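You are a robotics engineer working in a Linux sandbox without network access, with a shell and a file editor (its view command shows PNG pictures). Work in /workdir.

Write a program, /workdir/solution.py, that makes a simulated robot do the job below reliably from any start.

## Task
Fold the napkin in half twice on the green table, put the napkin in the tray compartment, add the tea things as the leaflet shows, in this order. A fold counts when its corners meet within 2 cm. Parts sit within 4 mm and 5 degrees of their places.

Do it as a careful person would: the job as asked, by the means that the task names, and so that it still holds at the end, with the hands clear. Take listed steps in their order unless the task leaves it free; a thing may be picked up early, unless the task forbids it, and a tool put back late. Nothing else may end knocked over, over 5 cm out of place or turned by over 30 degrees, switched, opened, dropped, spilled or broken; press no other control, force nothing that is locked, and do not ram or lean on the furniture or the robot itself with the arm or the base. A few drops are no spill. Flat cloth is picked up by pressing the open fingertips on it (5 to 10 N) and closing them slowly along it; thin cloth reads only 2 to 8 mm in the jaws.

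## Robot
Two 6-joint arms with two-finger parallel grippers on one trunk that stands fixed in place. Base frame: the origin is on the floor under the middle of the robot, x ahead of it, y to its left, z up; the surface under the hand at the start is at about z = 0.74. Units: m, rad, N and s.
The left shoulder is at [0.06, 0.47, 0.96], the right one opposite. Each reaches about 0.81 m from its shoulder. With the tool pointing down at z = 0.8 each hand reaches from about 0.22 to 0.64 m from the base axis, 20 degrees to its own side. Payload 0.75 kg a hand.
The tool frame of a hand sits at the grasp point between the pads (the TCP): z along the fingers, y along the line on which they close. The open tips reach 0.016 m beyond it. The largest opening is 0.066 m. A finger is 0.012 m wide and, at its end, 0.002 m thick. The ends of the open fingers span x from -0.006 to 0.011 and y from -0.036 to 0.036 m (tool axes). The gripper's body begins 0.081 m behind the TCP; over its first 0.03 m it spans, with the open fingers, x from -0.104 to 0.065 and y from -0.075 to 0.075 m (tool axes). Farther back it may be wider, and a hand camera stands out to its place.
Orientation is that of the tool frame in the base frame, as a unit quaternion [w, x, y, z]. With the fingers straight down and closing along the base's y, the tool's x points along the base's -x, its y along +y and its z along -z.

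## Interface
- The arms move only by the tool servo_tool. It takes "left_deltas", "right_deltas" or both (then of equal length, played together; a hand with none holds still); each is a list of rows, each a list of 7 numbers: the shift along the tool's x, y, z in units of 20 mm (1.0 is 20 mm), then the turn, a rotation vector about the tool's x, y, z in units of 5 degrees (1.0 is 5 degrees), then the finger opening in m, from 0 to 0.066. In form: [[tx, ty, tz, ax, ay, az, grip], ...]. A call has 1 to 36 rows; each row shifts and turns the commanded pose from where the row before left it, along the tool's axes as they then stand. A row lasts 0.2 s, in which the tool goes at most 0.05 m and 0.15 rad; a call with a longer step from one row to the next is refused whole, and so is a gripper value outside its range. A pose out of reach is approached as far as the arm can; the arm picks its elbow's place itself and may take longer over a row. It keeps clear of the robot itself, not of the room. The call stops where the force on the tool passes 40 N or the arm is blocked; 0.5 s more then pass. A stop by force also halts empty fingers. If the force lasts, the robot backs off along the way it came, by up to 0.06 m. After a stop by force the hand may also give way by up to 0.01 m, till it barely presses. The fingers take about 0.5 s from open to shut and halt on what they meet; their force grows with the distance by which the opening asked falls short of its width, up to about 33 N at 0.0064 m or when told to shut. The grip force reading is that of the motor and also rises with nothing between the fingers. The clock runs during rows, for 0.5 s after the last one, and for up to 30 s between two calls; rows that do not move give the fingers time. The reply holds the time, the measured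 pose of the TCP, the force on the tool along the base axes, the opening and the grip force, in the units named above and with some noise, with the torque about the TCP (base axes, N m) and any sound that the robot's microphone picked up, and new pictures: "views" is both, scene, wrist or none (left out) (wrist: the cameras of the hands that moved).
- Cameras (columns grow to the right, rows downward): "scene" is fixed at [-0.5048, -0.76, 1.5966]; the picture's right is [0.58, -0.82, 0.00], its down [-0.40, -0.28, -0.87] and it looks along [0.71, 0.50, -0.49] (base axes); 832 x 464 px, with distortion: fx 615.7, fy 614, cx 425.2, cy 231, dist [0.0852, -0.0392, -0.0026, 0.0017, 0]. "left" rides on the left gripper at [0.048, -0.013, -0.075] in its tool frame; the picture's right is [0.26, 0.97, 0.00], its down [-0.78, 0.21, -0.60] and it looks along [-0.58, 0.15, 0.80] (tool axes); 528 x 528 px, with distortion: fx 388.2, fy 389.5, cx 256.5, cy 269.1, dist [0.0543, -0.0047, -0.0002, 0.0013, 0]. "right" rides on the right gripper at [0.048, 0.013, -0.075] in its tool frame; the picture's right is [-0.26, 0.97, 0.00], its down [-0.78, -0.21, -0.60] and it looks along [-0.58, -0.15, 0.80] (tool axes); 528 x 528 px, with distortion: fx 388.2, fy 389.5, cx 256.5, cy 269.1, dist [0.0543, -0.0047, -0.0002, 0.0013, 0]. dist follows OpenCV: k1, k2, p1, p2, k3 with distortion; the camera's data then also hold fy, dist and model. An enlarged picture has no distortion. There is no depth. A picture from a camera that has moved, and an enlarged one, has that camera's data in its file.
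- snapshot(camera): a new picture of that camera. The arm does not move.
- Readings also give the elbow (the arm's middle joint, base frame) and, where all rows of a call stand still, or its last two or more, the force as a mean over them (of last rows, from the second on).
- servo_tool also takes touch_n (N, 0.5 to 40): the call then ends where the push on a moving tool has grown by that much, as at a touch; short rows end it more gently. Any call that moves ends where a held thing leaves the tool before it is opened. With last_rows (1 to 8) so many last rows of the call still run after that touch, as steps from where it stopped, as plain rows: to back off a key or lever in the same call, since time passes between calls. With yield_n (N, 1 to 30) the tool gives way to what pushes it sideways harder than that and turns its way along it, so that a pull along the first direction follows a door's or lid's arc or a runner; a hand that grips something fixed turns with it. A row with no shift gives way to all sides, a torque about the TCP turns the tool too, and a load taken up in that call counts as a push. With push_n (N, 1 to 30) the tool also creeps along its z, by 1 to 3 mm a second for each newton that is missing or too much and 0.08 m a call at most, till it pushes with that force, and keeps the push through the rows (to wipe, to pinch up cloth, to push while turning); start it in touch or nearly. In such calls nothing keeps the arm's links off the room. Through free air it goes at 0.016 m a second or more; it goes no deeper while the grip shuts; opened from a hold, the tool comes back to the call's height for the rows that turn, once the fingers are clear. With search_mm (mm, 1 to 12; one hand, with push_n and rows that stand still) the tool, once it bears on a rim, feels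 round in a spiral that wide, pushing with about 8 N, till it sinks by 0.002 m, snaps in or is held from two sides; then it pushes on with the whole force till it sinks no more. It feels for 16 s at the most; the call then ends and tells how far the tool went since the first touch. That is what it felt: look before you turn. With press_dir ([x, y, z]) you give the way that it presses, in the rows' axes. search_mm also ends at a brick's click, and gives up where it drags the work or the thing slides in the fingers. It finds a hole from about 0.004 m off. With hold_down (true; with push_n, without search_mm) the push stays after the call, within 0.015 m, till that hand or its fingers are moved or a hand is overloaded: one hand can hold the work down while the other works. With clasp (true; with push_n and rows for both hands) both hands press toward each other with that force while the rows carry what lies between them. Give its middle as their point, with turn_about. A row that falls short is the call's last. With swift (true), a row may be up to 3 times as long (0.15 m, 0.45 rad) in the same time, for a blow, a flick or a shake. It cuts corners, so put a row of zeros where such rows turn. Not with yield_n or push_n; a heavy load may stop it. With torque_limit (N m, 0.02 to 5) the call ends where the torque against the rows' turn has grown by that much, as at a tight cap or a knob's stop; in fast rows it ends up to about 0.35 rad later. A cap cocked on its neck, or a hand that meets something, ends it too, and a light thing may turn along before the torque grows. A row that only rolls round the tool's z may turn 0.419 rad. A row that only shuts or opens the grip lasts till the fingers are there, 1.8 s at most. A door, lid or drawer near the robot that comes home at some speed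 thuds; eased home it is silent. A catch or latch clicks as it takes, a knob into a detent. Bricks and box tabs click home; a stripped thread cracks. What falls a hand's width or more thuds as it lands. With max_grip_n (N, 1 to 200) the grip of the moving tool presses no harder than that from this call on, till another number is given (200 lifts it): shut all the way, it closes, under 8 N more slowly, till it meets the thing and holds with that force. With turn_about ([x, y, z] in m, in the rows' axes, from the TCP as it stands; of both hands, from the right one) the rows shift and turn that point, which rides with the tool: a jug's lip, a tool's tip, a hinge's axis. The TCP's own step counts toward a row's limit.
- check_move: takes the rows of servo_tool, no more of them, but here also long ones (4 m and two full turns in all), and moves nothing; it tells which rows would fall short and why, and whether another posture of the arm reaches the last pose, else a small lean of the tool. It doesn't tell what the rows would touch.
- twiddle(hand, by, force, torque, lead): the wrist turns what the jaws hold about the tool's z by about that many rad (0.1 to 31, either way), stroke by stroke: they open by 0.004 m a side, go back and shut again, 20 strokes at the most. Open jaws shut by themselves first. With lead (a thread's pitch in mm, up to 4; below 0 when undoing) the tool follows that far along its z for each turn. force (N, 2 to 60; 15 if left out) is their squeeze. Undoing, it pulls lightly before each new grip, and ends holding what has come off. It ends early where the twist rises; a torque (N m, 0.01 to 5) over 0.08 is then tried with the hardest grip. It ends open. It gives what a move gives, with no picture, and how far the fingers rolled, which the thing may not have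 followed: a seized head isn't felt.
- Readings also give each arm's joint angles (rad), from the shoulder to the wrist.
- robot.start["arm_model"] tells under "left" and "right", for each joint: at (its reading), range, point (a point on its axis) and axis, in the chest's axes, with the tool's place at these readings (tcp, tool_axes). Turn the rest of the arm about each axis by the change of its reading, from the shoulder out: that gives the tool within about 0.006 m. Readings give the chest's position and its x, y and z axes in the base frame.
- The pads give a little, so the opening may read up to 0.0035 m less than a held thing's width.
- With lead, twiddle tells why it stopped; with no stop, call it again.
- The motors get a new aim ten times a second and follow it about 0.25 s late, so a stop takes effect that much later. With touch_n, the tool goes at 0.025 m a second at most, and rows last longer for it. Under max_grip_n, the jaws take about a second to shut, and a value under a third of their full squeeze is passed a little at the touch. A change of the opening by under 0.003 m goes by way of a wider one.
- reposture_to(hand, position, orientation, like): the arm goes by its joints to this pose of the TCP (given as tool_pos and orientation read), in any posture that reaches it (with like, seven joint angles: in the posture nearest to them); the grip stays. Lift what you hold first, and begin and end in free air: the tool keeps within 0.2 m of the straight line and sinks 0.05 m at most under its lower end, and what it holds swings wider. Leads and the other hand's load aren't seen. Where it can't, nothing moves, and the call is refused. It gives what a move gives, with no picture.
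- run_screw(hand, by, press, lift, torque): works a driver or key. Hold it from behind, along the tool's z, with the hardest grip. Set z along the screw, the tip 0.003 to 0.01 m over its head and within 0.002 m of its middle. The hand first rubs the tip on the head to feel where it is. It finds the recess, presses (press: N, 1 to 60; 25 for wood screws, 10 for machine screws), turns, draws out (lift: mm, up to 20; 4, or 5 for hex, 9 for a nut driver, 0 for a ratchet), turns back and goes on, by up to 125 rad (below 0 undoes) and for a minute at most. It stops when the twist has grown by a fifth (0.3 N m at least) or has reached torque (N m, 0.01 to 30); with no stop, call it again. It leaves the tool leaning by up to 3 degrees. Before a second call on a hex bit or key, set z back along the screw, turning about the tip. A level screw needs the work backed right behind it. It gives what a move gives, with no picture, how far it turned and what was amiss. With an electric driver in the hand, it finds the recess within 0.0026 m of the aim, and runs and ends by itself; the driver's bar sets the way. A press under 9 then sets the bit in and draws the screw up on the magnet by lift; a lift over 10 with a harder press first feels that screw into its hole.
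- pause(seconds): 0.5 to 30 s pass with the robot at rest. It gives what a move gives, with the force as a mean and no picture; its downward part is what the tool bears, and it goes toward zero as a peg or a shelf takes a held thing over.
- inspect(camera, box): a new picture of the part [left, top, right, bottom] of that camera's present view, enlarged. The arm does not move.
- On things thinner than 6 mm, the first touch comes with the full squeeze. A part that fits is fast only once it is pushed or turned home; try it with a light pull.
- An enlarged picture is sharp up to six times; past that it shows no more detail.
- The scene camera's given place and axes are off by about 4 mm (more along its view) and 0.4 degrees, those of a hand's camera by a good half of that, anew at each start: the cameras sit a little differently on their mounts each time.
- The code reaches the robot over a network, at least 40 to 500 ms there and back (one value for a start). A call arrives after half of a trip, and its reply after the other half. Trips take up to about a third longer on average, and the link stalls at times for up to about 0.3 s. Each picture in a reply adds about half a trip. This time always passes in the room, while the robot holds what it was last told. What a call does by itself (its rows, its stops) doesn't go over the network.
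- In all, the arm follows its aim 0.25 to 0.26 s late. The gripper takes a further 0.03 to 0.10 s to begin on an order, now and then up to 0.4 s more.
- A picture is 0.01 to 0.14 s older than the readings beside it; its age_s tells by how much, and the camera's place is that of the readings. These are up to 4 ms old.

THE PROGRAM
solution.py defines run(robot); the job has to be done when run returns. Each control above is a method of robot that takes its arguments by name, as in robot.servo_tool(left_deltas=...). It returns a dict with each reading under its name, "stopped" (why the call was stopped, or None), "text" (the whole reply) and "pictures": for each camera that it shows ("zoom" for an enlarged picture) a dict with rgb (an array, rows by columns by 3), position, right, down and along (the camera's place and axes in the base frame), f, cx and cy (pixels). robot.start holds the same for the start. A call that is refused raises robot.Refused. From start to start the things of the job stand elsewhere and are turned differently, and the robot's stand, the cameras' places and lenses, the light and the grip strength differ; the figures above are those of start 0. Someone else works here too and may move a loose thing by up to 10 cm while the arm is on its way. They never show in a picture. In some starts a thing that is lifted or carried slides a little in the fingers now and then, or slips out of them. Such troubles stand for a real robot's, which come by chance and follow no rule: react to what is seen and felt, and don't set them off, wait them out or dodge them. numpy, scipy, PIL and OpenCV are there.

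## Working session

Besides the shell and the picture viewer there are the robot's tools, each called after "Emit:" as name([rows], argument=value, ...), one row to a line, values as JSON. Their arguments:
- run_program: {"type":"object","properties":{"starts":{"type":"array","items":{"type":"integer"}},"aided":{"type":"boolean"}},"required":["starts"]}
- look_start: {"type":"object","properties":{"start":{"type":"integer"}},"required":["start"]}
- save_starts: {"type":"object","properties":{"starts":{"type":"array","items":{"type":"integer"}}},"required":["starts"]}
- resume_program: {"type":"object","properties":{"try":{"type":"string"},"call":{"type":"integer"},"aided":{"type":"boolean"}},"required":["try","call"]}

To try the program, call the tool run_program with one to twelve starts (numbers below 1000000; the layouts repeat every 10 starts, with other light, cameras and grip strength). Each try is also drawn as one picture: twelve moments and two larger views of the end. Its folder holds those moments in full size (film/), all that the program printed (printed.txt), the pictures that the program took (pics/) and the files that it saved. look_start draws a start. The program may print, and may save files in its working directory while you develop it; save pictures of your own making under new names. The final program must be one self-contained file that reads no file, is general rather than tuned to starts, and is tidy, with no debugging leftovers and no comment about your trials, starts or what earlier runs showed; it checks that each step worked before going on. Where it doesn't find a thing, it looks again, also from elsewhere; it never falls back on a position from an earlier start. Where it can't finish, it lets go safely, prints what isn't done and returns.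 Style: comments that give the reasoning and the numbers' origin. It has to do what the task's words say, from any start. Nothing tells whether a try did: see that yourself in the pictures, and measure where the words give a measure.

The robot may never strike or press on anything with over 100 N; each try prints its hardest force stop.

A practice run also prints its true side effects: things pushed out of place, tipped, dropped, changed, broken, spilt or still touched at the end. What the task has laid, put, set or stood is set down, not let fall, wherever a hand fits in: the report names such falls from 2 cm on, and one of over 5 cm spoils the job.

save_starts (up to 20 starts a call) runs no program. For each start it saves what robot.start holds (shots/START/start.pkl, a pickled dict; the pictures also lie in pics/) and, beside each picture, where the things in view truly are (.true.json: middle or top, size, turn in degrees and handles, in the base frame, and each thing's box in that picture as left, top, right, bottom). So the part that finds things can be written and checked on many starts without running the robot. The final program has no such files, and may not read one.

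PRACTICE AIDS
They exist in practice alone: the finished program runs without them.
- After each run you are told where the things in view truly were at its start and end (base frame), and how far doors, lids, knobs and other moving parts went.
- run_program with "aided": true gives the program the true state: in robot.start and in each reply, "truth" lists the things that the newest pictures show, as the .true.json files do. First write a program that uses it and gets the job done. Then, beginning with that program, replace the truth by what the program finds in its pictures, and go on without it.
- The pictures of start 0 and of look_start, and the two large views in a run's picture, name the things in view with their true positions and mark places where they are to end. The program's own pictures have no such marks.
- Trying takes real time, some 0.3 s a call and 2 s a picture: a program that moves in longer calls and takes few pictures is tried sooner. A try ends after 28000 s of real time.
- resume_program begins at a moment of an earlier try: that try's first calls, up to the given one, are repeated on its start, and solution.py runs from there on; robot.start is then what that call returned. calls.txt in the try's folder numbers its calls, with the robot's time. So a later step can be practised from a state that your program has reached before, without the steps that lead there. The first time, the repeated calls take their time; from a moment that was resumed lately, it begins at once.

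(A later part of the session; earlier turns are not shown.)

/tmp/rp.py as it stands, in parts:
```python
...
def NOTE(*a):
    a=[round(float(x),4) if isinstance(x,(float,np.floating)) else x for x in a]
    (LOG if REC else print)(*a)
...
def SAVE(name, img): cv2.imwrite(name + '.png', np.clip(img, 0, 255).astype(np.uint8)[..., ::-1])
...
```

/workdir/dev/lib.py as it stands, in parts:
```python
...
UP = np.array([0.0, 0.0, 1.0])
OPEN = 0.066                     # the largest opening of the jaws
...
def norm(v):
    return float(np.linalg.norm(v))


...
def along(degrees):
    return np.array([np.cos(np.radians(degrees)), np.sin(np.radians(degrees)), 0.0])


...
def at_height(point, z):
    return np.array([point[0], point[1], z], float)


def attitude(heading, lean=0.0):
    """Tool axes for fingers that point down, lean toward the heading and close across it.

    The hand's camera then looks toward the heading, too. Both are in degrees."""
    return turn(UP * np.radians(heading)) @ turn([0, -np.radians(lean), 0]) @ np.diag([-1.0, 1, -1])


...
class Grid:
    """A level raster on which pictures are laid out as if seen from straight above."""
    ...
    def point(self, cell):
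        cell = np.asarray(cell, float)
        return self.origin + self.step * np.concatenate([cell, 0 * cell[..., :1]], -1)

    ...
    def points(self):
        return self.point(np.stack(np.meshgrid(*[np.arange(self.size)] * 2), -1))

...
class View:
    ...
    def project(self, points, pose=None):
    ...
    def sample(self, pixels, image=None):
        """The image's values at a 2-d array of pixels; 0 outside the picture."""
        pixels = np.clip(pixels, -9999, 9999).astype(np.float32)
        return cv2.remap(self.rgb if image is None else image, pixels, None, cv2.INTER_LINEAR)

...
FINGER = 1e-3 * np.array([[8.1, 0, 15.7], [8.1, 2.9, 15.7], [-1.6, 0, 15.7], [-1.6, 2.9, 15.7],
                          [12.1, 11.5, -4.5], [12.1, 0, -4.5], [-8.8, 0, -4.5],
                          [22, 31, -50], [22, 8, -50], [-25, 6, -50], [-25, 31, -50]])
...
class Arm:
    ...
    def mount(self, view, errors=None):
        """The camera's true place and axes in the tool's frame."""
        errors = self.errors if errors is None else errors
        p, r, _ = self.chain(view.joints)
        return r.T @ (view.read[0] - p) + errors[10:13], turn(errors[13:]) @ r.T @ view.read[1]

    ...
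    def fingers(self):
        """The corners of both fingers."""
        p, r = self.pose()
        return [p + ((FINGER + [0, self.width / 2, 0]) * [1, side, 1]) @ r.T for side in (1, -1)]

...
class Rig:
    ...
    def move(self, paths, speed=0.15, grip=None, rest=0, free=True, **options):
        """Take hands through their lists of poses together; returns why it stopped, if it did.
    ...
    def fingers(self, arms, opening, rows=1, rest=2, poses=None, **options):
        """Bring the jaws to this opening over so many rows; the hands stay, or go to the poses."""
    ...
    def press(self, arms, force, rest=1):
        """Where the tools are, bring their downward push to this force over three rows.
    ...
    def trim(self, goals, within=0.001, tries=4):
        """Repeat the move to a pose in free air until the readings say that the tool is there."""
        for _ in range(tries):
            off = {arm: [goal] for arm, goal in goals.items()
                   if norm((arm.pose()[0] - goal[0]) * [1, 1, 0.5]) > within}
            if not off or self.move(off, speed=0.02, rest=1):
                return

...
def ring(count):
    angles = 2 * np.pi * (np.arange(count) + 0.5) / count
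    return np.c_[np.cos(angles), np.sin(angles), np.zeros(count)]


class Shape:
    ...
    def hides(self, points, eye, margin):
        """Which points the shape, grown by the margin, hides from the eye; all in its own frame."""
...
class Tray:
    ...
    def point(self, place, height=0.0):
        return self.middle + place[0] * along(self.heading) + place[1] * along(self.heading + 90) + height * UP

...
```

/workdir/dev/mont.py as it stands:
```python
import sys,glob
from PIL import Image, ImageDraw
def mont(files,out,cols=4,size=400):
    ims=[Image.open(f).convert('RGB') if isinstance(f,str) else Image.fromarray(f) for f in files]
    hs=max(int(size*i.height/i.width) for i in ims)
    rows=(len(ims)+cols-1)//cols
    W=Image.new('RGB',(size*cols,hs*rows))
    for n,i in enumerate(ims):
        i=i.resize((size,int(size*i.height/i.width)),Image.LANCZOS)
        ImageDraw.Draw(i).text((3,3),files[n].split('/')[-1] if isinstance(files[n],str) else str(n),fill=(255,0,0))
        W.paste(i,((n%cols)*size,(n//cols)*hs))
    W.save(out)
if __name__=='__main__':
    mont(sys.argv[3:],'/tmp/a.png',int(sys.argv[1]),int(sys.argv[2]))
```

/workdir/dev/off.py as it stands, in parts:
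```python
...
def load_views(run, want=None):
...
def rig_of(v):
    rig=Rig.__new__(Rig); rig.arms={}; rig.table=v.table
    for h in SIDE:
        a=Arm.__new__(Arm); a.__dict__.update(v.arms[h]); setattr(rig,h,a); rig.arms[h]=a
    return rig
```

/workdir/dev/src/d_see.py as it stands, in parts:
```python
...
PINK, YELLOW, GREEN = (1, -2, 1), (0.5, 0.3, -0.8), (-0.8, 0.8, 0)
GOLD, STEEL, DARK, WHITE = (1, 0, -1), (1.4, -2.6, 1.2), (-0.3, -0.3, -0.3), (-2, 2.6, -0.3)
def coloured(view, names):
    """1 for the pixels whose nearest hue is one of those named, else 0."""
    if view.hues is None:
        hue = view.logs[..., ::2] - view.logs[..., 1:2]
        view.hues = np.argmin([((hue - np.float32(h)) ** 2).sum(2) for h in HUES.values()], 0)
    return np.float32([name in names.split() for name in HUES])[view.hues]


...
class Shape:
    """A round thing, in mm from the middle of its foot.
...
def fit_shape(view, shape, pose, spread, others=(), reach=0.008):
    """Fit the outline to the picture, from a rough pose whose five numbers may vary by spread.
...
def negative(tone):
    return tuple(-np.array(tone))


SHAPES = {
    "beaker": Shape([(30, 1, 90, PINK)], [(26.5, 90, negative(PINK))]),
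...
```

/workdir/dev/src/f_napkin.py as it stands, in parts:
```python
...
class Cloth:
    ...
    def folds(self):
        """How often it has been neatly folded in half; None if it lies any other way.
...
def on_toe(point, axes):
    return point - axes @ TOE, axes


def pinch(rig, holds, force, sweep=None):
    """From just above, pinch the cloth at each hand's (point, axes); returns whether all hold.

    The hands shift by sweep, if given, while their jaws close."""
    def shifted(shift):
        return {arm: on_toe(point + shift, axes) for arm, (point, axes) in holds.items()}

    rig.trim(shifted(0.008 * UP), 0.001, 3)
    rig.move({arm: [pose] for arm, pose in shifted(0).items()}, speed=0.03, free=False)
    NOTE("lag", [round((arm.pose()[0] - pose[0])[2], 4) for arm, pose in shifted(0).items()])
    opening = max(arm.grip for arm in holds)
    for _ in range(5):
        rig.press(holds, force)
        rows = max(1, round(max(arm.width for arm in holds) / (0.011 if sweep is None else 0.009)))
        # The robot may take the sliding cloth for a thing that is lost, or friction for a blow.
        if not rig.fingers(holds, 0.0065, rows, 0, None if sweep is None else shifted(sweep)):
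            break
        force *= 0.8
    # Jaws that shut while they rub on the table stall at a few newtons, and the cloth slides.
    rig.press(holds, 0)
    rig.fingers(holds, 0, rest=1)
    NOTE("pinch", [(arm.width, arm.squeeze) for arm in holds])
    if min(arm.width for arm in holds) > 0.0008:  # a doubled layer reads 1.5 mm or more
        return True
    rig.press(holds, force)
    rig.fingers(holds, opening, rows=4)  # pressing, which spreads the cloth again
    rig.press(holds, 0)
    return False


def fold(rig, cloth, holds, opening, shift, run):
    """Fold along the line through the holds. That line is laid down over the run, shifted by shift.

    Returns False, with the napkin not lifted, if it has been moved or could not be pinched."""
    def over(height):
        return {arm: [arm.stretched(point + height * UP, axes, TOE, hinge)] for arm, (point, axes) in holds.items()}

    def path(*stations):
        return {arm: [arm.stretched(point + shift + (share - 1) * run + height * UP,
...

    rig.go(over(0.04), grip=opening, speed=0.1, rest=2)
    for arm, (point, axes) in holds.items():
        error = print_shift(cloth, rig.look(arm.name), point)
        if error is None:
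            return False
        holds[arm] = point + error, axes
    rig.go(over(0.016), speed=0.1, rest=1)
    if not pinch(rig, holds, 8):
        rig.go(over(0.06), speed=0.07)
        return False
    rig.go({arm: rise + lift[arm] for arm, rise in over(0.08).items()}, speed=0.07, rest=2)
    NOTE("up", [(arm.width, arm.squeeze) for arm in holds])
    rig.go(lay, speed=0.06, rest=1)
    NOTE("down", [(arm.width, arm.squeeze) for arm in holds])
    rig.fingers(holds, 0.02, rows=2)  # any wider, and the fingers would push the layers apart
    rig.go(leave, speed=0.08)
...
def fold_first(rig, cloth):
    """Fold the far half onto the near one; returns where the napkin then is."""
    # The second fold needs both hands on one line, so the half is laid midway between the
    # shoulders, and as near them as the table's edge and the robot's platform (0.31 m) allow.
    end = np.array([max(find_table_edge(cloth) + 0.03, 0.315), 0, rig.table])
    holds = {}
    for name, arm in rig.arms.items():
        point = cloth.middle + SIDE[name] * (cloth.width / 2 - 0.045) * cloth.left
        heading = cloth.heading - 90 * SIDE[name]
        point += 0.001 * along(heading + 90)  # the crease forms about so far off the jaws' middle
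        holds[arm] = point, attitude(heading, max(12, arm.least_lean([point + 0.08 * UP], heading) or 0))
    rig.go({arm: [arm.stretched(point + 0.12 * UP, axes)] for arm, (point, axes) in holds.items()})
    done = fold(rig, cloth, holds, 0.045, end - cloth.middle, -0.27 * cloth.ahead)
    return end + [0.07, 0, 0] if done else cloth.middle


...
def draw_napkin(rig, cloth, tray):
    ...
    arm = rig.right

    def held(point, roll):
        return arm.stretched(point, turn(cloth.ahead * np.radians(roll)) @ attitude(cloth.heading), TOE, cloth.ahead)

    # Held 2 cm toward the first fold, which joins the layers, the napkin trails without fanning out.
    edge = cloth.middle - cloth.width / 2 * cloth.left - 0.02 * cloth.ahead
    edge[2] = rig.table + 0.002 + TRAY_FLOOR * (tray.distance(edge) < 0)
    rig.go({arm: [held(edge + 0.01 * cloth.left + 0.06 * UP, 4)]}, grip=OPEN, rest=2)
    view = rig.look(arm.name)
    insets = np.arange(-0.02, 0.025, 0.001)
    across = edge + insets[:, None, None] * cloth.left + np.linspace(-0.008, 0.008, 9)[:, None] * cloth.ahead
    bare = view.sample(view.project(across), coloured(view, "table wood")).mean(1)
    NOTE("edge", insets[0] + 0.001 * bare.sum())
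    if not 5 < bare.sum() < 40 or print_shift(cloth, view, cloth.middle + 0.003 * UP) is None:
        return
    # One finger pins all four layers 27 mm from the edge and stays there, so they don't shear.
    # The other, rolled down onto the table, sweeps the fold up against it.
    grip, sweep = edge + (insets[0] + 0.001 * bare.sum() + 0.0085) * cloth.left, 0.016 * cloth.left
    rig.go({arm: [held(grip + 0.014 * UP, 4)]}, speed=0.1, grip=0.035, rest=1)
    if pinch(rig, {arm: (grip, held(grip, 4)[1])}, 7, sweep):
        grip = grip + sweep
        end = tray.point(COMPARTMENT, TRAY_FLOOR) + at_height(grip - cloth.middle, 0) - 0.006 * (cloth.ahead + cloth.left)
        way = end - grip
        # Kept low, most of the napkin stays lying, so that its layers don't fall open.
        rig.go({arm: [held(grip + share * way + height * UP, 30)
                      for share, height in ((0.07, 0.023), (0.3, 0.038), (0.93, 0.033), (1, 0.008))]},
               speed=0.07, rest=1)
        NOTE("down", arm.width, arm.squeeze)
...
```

```bash
cd /workdir; cp -r dev/src dev/src_041; python3 - <<'E'
p='dev/src/f_napkin.py'; s=open(p).read()
a=s.index('def pinch('); b=s.index('def fold(rig')
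s=s[:a]+'''def pinch(rig, holds, single, sweep=None):
    """From just above, pinch the cloth at each hand's (point, axes); returns whether all hold.

    single says that it is one layer. The hands shift by sweep, if given, while their jaws close."""
    def shifted(shift):
        return {arm: on_toe(point + shift, axes) for arm, (point, axes) in holds.items()}

    rig.trim(shifted(0.008 * UP), 0.001, 3)
    rig.move({arm: [pose] for arm, pose in shifted(0).items()}, speed=0.03, free=False)
    opening, force = max(arm.grip for arm in holds), 8
    for _ in range(5):
        rig.press(holds, force)
        rows = max(1, round(max(arm.width for arm in holds) / (0.011 if sweep is None else 0.008)))
        # The robot may take the sliding cloth for a thing that is lost, or friction for a blow.
        if not rig.fingers(holds, 0.0065 * single, rows, int(sweep is not None),
                           None if sweep is None else shifted(sweep)):
            break
        force *= 0.8
    # Jaws that shut while they rub on the table stall at a few newtons, and a single layer
    # would slide in them. More layers have to be clamped at once, or the inner ones drop out.
    rig.press(holds, 0, rest=2 - single)
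    if single:
        rig.fingers(holds, 0, rest=1)
    NOTE("pinch", [(arm.width, arm.squeeze) for arm in holds])
    if min(arm.width for arm in holds) > 0.0008:  # a doubled layer reads 1.4 mm or more
        return True
    rig.press(holds, force)
    rig.fingers(holds, opening, rows=4)  # pressing, which spreads the cloth again
    rig.press(holds, 0)
    return False


'''+s[b:]
s=s.replace('if not pinch(rig, holds, 8):','if not pinch(rig, holds, cloth.folds() == 0):')
s=s.replace("        point += 0.001 * along(heading + 90)  # the crease forms about so far off the jaws' middle\n","")
s=s.replace('0.06 * UP, 4)]}, grip=OPEN','0.06 * UP, 6)]}, grip=OPEN').replace('0.016 * cloth.left\n','0.0175 * cloth.left\n').replace('0.014 * UP, 4)','0.014 * UP, 6)').replace('held(grip, 4)[1])}, 7, sweep)','held(grip, 6)[1])}, False, sweep)')
open(p,'w').write(s)
E
ls runs | head -40; ls runs/024_start3; cat dev/e17b.py; cat dev/e16b.py | head -30
```

```text
002_start8
003_start0
003_start1
003_start2
004_start0
005_start0
005_start1
005_start2
006_start0
006_start8
007_start1
008_start1
009_start1
010_start1
011_start1
012_start1
013_start1
014_start1
015_start1
016_start1
017_start1
018_start1
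019_start1
020_start1
021_start1
022_start1
023_start1
024_start3
024_start4
024_start5
024_start7
024_start8
024_start9
025_start10
025_start11
025_start12
025_start13
025_start16
025_start18
026_start12
calls.pkl
calls.txt
ckpt_cal.txt
film
film.png
log.txt
pics
printed.txt
settle.pkl
solution.py
views.pkl
def main(robot):
    rig=Rig(robot); m=calibrate(rig); L,R=rig.left,rig.right; CKPT('cal',rig,middle=m); rig.look('scene')
    def go(g):
        g={a:[p] for a,p in g.items() if a.reaches(*p)}
        if not g: return LOG('no reach')
        rig.move(g,speed=0.2,rest=2,grip=OPEN)
        for a in g: rig.look(a.name)
    go({a:(m+[-0.06,0.18*SIDE[a.name],0.25],attitude(-75*SIDE[a.name])) for a in (L,R)})
    T=at_height(REC.truth['bamboo tea tray']['centre'],rig.table)
    go({R:(T+[-0.12,0,0.28],attitude(10,-10)),L:(np.array([0.27,0.36,1.0]),attitude(-15,-5))})
    go({R:(T+[0.06,-0.13,0.24],attitude(90,-5)),L:(np.array([0.5,0.52,0.99]),attitude(-90,-5))})
    names=['pink tea beaker','steel tea strainer','panda lid','green tea caddy','yellow sugar pot','yellow sugar lid']
    for k,n in enumerate(names):
        t=REC.truth[n]; top=np.array(t['centre']); top[2]=2*top[2]-0.74; hd=L.outward(top)+(0,30,-30)[k%3]*(top[0]<0.6); A=attitude(hd,L.least_lean([top-UP*0.03],hd) or 0)
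        q=T+[0.12,0.08*(1-k%3),0.024]; h2=(20,-50,60)[k%3] if k>2 else 10
        gl=(top+UP*0.05-along(hd)*0.0,A); gr=(q+UP*0.08-along(h2)*0.02,attitude(h2,R.least_lean([q],h2) or 0))
        rig.move({L:[(at_height(L.pose()[0],0.9),L.pose()[1]),(at_height(gl[0],0.9),A)]},speed=0.2)
        go({L:gl,R:gr})
def main(robot):
    rig,ex=RESTORE(STATE); m=ex['middle']; L,R=rig.left,rig.right; w=PAR['w']; C=TRUE(rig)
    ey=unit(at_height(C[0]+C[3]-C[1]-C[2],0)); ex_=np.cross(ey,UP); c=at_height(C.mean(0),rig.table); hd=bearing(ex_)
    P={R:c-ex_*0.03,L:c-ex_*0.125}; lean=R.least_lean([P[R]-UP*0.01],hd); LOG(lean)
    A={R:attitude(hd,lean),L:attitude(hd,lean+33)}; H=0.16-w/2; c=c-ex_*0.08
    rig.move({R:[low(P[R]+UP*0.06,A[R])]}); rig.move({L:[low(P[L]+[-0.03,0.25,0.15],A[L]),low(P[L]+[-0.03,0,0.06],A[L])]})
    pinch(rig,P,A,w,PAR['F']);
    def way(a,d,h,r): return low(P[a]+ey*(0.11-d)+UP*h,turn(ex_*np.radians(r if a is R else 0))@A[a])
    rig.move({a:[way(a,0.11,0.08,0),way(a,0.08,H+0.02,10),way(a,0.02,H+0.02,25)] for a in P},speed=0.07,rest=2); ST('up',P); CKPT('up',rig,middle=m)
    rig.move({a:[way(a,*x) for x in((0.05,H-0.005,22),(0.09,H-0.05,20),(0.14,0.035,20),(0.16,0.008,18))] for a in P},speed=0.07,rest=1); ST('down',P); SHOT(rig,'down',c)
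    rig.fingers(P,0.02,rows=2)
    rig.move({a:[way(a,*x) for x in((0.172,0.045,18),(0.15,0.1,0))] for a in P},speed=0.1)
    rig.move({L:[low(P[L]+[-0.03,0,0.1],A[L]),low(P[L]+[-0.03,0.25,0.15],A[L])]}); rig.park(L); C=TOP(rig,R,c+ey*0.02); SHOT(rig,'end',c+ey*0.02,half=0.12)
    SP(C); CKPT('fold2',rig,middle=m)

    p=P[R]-ex_*0.045-ey*0.05; X=ex_
    def at(q,r): return low(q,turn(X*np.radians(r))@attitude(3))
    rig.move({R:[at(p+[0,-0.03,0.07],20),at(p+[0,-0.005,0.02],20)]},grip=0.045,rest=1); rig.trim({R:at(p+[0,0,0.008],20)},0.002,2); ST('in',[R]); HAND(rig,'in',R)
    rig.fingers([R],0,rows=2,rest=0); ST('shut',[R])
    h=0.04; q=np.array([0.425,-0.375,0.746])
    rig.move({R:[at(p+[0,-0.02,0.02],35),at(p+[0.01,-0.08,h],40),at(p+[0.02,-0.16,h],40),at(q+[0,0.02,h-0.01],40),at(q+[0,0,0.008],40)]},speed=0.07,rest=1); ST('down',[R])
    rig.fingers([R],0.016,rows=2); rig.move({R:[at(q+[0,-0.03,0.04],40),at(q+[0,-0.03,0.12],0)]},speed=0.1); C=TOP(rig,R,q+[0,0.06,0]); SP(C);  SHOT(rig,'end',q+[0,0.06,0],0.14)
    CKPT('tray',rig,middle=m)
```

View /workdir/start0/pics/000_scene.png

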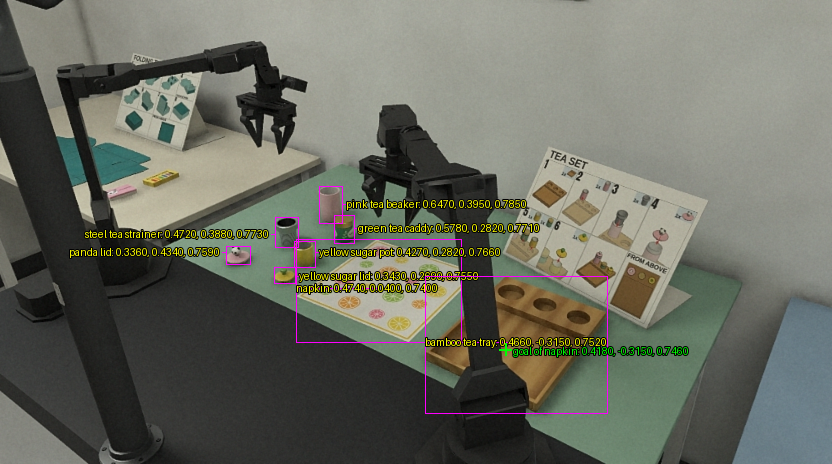

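```bash
cd /workdir; cat > /tmp/t1.py <<'E'
exec(open('/workdir/dev/off.py').read())
ims=[]
for s in (3,8):
    V=load_views('/workdir/runs/024_start%d'%s,lambda d:d['caller'][-1]=='go' and d['camera']=='left')
    print(s,[v.n for v in V])
    ims+=[v.rgb for v in V[1:]]
W=4; ims+= [0*ims[0]]*(-len(ims)%W)
im=np.vstack([np.hstack(ims[i:i+W]) for i in range(0,len(ims),W)])
SAVE('/tmp/a',cv2.resize(im,None,fx=0.9,fy=0.9,interpolation=cv2.INTER_AREA))
print(V[-1].truth['panda lid'],V[-1].truth['steel tea strainer'],V[-1].truth['yellow sugar lid'])
E
python3 /tmp/t1.py
```

```text
3 [25, 29, 32, 35, 39, 43]
8 [25, 29, 32]
{'name': 'panda lid', 'centre': [0.391, 0.447, 0.759], 'size': [0.06, 0.06, 0.039], 'yaw': -68.0, 'tilt': 0, 'foot_top_z': [0.74, 0.779]} {'name': 'steel tea strainer', 'centre': [0.618, 0.33, 0.773], 'size': [0.058, 0.058, 0.066], 'yaw': -75.0, 'tilt': 0, 'foot_top_z': [0.74, 0.806]} {'name': 'yellow sugar lid', 'centre': [0.438, 0.332, 0.755], 'size': [0.048, 0.048, 0.03], 'yaw': -86.0, 'tilt': 0, 'foot_top_z': [0.74, 0.77]}
```

View /tmp/a.png

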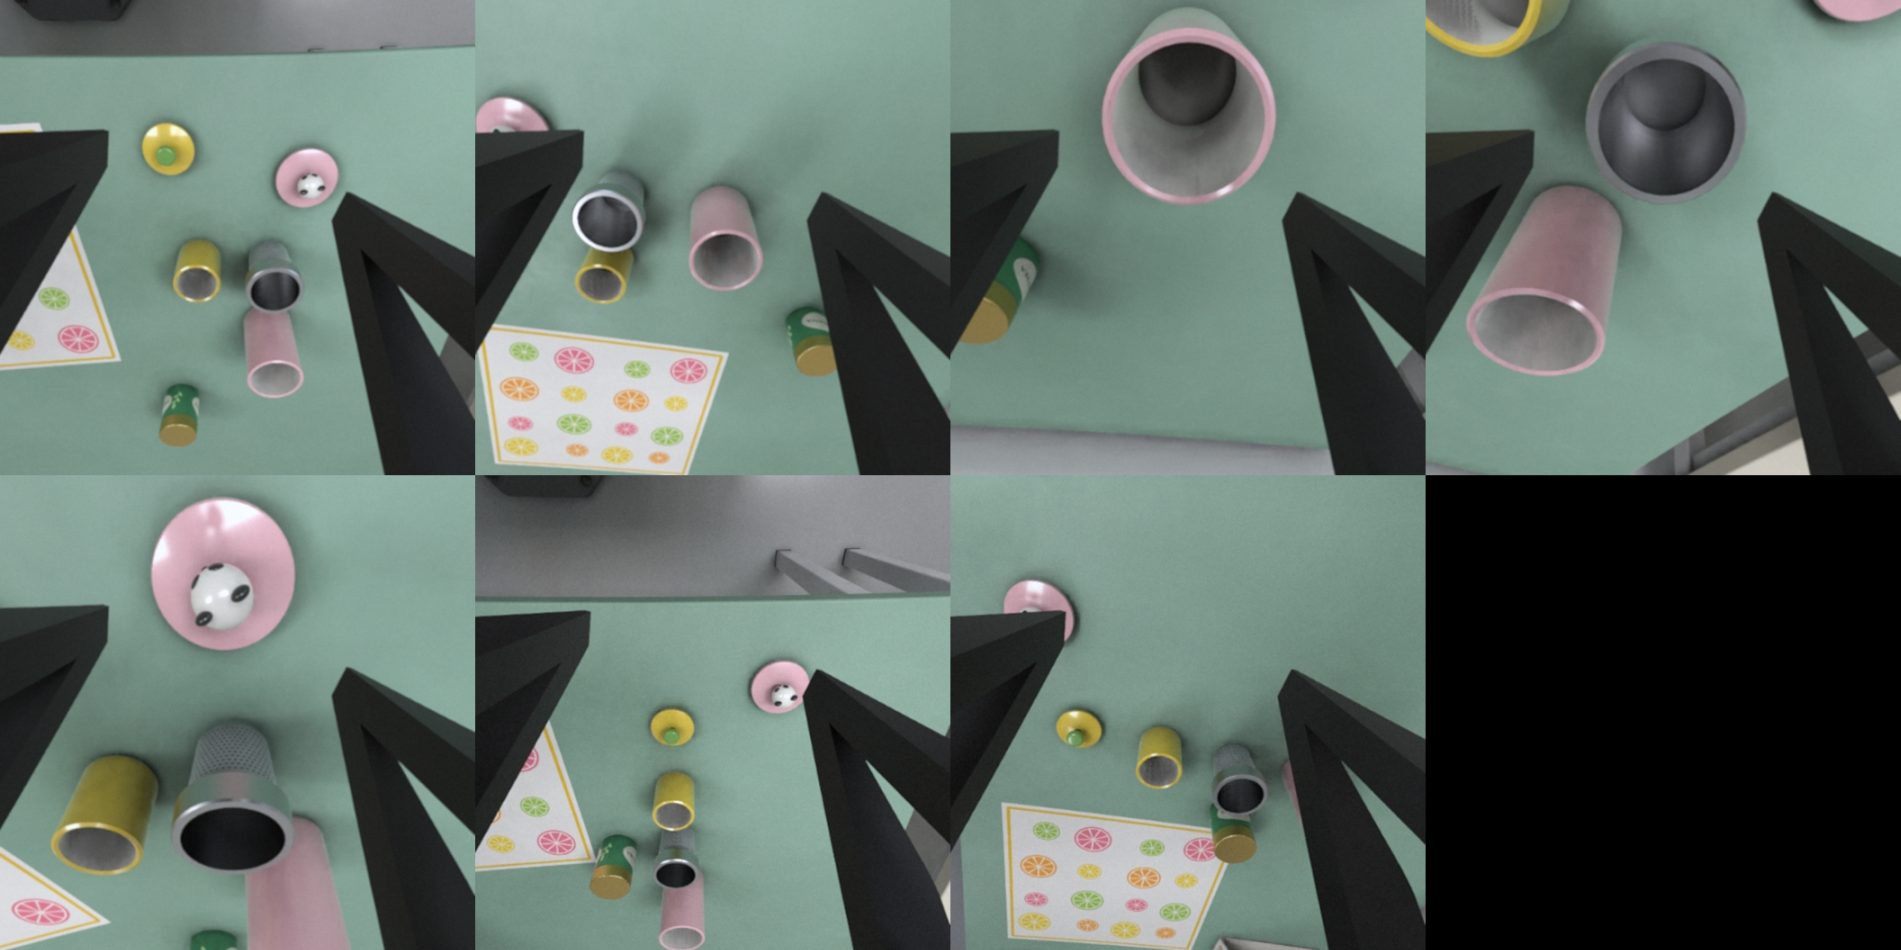

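```bash
cd /workdir; python3 - <<'E'
p='dev/src/d_see.py'; s=open(p).read()
a=s.index('SHAPES = {')
s=s[:a]+'''# The tea things, measured in close pictures.
SHAPES = {
    "beaker": Shape([(30, 1, 90, PINK)], [(26.5, 90, negative(PINK))],
                    [(27, 30, 90, "pink"), (8, 23, 90, "grey")]),
    "strainer": Shape([(29, 48, 65, None), (22.5, 1, 48, STEEL)], [(24.5, 65.5, DARK)],
                      [(0, 22, 65, "dark"), (25.5, 28.5, 65, "bright"), (25.5, 28.5, 65, "grey")]),
    "panda lid": Shape([(30, 6, 8.5, PINK), (12, 16, 39, None)], [],
                       [(17, 28, 9, "pink"), (0, 9, 27, "grey")]),
    "caddy": Shape([(25, 48, 63, GOLD), (24.7, 0, 48, GREEN)], [],
                   [(0, 12, 63, "gold wood"), (16, 23, 63, "gold wood")]),
    "sugar pot": Shape([(24, 1, 51.5, YELLOW)], [(20.5, 51.5, negative(YELLOW))],
                       [(21, 24, 51, "yellow gold"), (0, 17, 51, "grey")]),
    "sugar lid": Shape([(24, 4.5, 7.7, YELLOW), (8.7, 23, 26, GREEN), (5, 7, 30, None)], [],
                       [(12, 22, 8, "yellow gold"), (0, 6, 25, "lime green")]),
}


def likely_places(view, shape, middle, half):
    """Where on a level square the shape may stand, going by its patches of colour; best first."""
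    grid = Grid(middle, half, 0.002)
    radii = grid.step * np.hypot(*np.mgrid[-20:21, -20:21])
    score = 1.0
    for inner, outer, height, hues in shape.patches:
        kernel = np.float32((radii >= inner) & (radii <= outer))
        shown = view.sample(view.project(grid.points() + height * UP), coloured(view, hues) * view.clear)
        score = score * cv2.filter2D(shown, -1, kernel / kernel.sum(), borderType=cv2.BORDER_CONSTANT)
    for _ in range(3):
        _, best, _, cell = cv2.minMaxLoc(cv2.GaussianBlur(score, (0, 0), 0.7))
        if best > 0.05:
            yield grid.point(cell), best
        cv2.circle(score, cell, 8, 0, -1)
'''
s=s.replace('''    if view.hues is None:
        hue''','''    if names in ("dark", "bright"):
        dark = view.logs[..., 1] < np.percentile(view.logs[::4, ::4, 1], 70) - 0.6
        return np.float32(dark == (names == "dark"))
    if view.hues is None:
        hue''')
open(p,'w').write(s)
E
cat > /tmp/t2.py <<'E'
exec(open('/workdir/dev/off.py').read())
import time
TN=dict(zip(SHAPES,['pink tea beaker','steel tea strainer','panda lid','green tea caddy','yellow sugar pot','yellow sugar lid']))
for s in (3,4,5,7,8,9):
    V=load_views('/workdir/runs/024_start%d'%s,lambda d:d['caller'][-1]=='go' and d['camera']=='left')
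    for v in V[1:3]:
        o='%d %d'%(s,v.n); t0=time.time()
        for n,sh in SHAPES.items():
            T=at_height(v.truth[TN[n]]['centre'],v.table); o+=' |'+n[:2]+n[-1]
            for p,b in likely_places(v,sh,np.array([.5,.3,v.table]),.35):
                (q,_),shown,fit=fit_shape(v,sh,(p,np.eye(3)),[.01,.01,1e-5,1e-5,1e-5],reach=.005)
                e=norm(q-T)*1e3
                o+=' %s%d/%d/%d'%('+' if e<12 else 'X',b*100,shown*100,fit*100)
        print(o,'%.1fs'%(time.time()-t0))
E
python3 /tmp/t2.py
```

```text
3 29 |ber +59/100/75 +20/100/76 X18/100/7 |str +84/100/71 +18/100/21 X18/100/3 |pad +91/100/85 X77/100/14 X58/100/0 |cay +98/100/60 +83/100/61 +49/100/56 |sut +72/100/81 X26/100/18 +20/100/76 |sud +89/100/93 0.6s
3 32 |ber +67/100/85 X18/100/15 X18/100/8 |str +72/100/43 X35/100/17 X22/100/28 |pad X57/100/15 X55/100/30 X54/100/35 |cay +54/56/62 X36/100/9 X33/100/4 |sut +82/100/61 X30/100/26 X29/100/12 |sud X9/100/10 X8/100/10 X6/100/8 0.7s
4 29 |ber +46/100/71 +20/100/74 X16/72/17 |str +76/100/77 X19/100/19 +15/100/24 |pad X93/100/21 +89/100/97 X67/100/16 |cay +99/100/75 X69/100/12 +48/100/56 |sut +77/100/67 X28/85/24 +24/100/63 |sud +86/100/98 X12/100/36 0.7s
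4 32 |ber X18/100/9 X18/100/13 X17/100/12 |str +74/100/77 X17/100/3 X16/100/11 |pad X53/100/36 X52/100/23 X41/100/47 |cay +99/100/79 X53/100/12 +42/100/17 |sut +80/100/69 X33/100/29 X31/100/15 |sud +64/100/79 X12/100/9 X10/100/9 0.6s
5 29 |ber +49/100/82 +20/100/81 +15/100/71 |str +70/100/76 +16/100/3 X15/100/6 |pad X90/100/17 +88/100/100 X63/100/23 |cay +98/100/68 +61/100/63 +46/100/56 |sut +85/100/63 +24/100/55 X14/84/14 |sud +87/100/95 X24/100/23 X15/100/18 0.7s
5 32 |ber X18/100/7 X18/100/13 X18/100/13 |str +45/85/50 +17/100/5 X14/100/11 |pad X53/100/35 X51/100/26 +51/46/100 |cay +99/100/78 X49/100/6 +40/100/40 |sut +82/100/69 X32/100/29 X30/100/16 |sud X12/100/7 X10/100/8 X9/100/13 0.7s
7 29 |ber +44/100/80 +20/100/81 +16/100/77 |str +21/65/51 +14/86/11 X13/100/0 |pad +86/95/93 X84/100/21 X62/100/16 |cay +98/100/49 +91/100/47 +48/100/41 |sut +76/100/67 +23/100/56 X13/77/8 |sud +87/100/100 0.6s
7 32 |ber +48/78/81 +19/78/80 X18/100/16 |str +38/100/50 X11/89/6 X11/86/20 |pad X70/100/19 +63/61/89 X52/100/30 |cay +99/100/53 X72/100/33 +44/100/59 |sut +78/100/69 X29/100/25 X28/100/20 |sud +50/84/69 X7/100/9 X7/100/10 0.7s
8 29 |ber +60/82/74 X28/100/12 +22/88/71 |str +75/100/70 X27/100/0 X24/100/0 |pad X94/100/19 +77/77/94 X64/100/14 |cay +99/100/65 +84/100/61 +50/100/60 |sut +79/100/70 X28/100/21 X24/72/21 |sud +83/100/100 0.6s
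8 32 |ber X18/100/6 X18/100/10 X17/100/8 |str +80/100/65 X21/100/20 +19/100/38 |pad X54/100/11 X49/100/34 X42/100/30 |cay +99/100/66 +75/100/40 +43/100/46 |sut +80/100/80 X30/100/20 X29/100/14 |sud +70/100/89 X11/100/7 X9/100/9 0.6s
9 29 |ber +52/100/84 +22/100/80 +15/100/73 |str X22/100/0 +19/64/69 X15/100/0 |pad +81/100/100 X77/100/17 X57/100/0 |cay +98/100/68 X88/100/16 X49/100/6 |sut +82/100/75 +23/100/63 X13/78/12 |sud +84/100/96 X12/100/22 0.7s
9 32 |ber +69/100/86 X18/100/7 X18/100/9 |str X34/100/21 +32/86/71 X23/100/14 |pad +72/100/100 X53/100/35 X52/100/47 |cay +99/100/64 +78/100/47 +44/100/30 |sut +82/100/65 X31/100/28 X30/100/18 |sud X10/100/8 X9/100/18 X8/100/15 0.7s
```

```bash
cd /workdir; cat > /tmp/t3.py <<'E'
exec(open('/workdir/dev/off.py').read())
v=load_views('/workdir/runs/024_start3',lambda d:d['caller'][-1]=='go' and d['camera']=='right')[-1]
rig=rig_of(v); arm=rig.right; mp,mr=arm.mount(v); PAD=np.array([.0025,0,.005])
C=[('beaker',.070,.060,.0307),('strainer',.056,.058,.03),('panda lid',.027,.024,.0245),('caddy',.052,.05,.0258),('sugar pot',.04,.048,.0248),('sugar lid',.0245,.0174,.024)]
for lean in (15,28):
 for back in (0.02,0.04,0.06,0.09):
  o='lean %d back %.2f'%(lean,back)
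  for lat in (-.075,-.06,0,.06,.075):
    o+=' |'
    for n,g,w,r in C:
        A=attitude(0,lean); foot=np.array([-back,lat,0.015]); p=foot+g*UP-A@PAD
        v.place,v.axes=p+A@mp,A@mr; v.clear[:]=1
        for s in (1,-1):
            c=p+((FINGER+[0,w/2,0])*[1,s,1])@A.T; h=cv2.convexHull(v.project(c).round().astype(np.int32)); cv2.fillConvexPoly(v.clear,h,0); cv2.polylines(v.clear,[h],True,0,7)
        P=r*ring(48); ok=(v.sample(v.project(P)[None],v.clear)[0]>.99)&~SHAPES[n].hides(P-foot,v.place-foot,.002)
        o+='%3d'%min(99,ok.mean()*100)
  print(o)
E
python3 /tmp/t3.py
```

```text
lean 15 back 0.02 | 58 56 58 62 66 58 | 41 52 56 99 79 75 |  0  6  0  0  0  0 | 52 56 50 58 56 58 | 64 47 52 75 62 50
lean 15 back 0.04 | 60 41 33 50 33 37 | 52 50 54 56 50 58 |  0  0  0  0  0 10 | 37 35 35 39 35 39 | 45 43 43 47 45 47
lean 15 back 0.06 | 47 39 20 43 25 22 | 37 33 33 37 25 35 |  0  0  0  0  0 22 | 18 16  0 18  0  0 | 29 25 14 29 16 14
lean 15 back 0.09 | 16  0  0  0  0  0 |  0  2  0  0  0  0 |  0  0 33  0  0 54 |  0  0 16  0  6  0 |  0  2  0  0  8  0
lean 28 back 0.02 | 45 47 54 50 52 56 | 29 60 66 64 70 79 |  0 12  0  0  0  0 | 47 52 72 70 75 85 | 43 54 68 72 70 68
lean 28 back 0.04 | 54 62 66 79 72 64 | 39 66 70 89 83 93 |  0  0  0  0  0  0 | 45 52 43 58 52 54 | 60 66 68 75 66 70
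lean 28 back 0.06 | 79 62 47 81 54 52 | 60 56 56 60 54 58 |  0  0  0  0  0  2 | 35 37 35 39 33 35 | 47 45 41 50 43 43
lean 28 back 0.09 | 47 43 35 43 29 41 | 37 31 20 35 12 25 |  0  0  0  0  0 22 |  0  6  0  6  0  0 | 25 20  0 20  0  0
```

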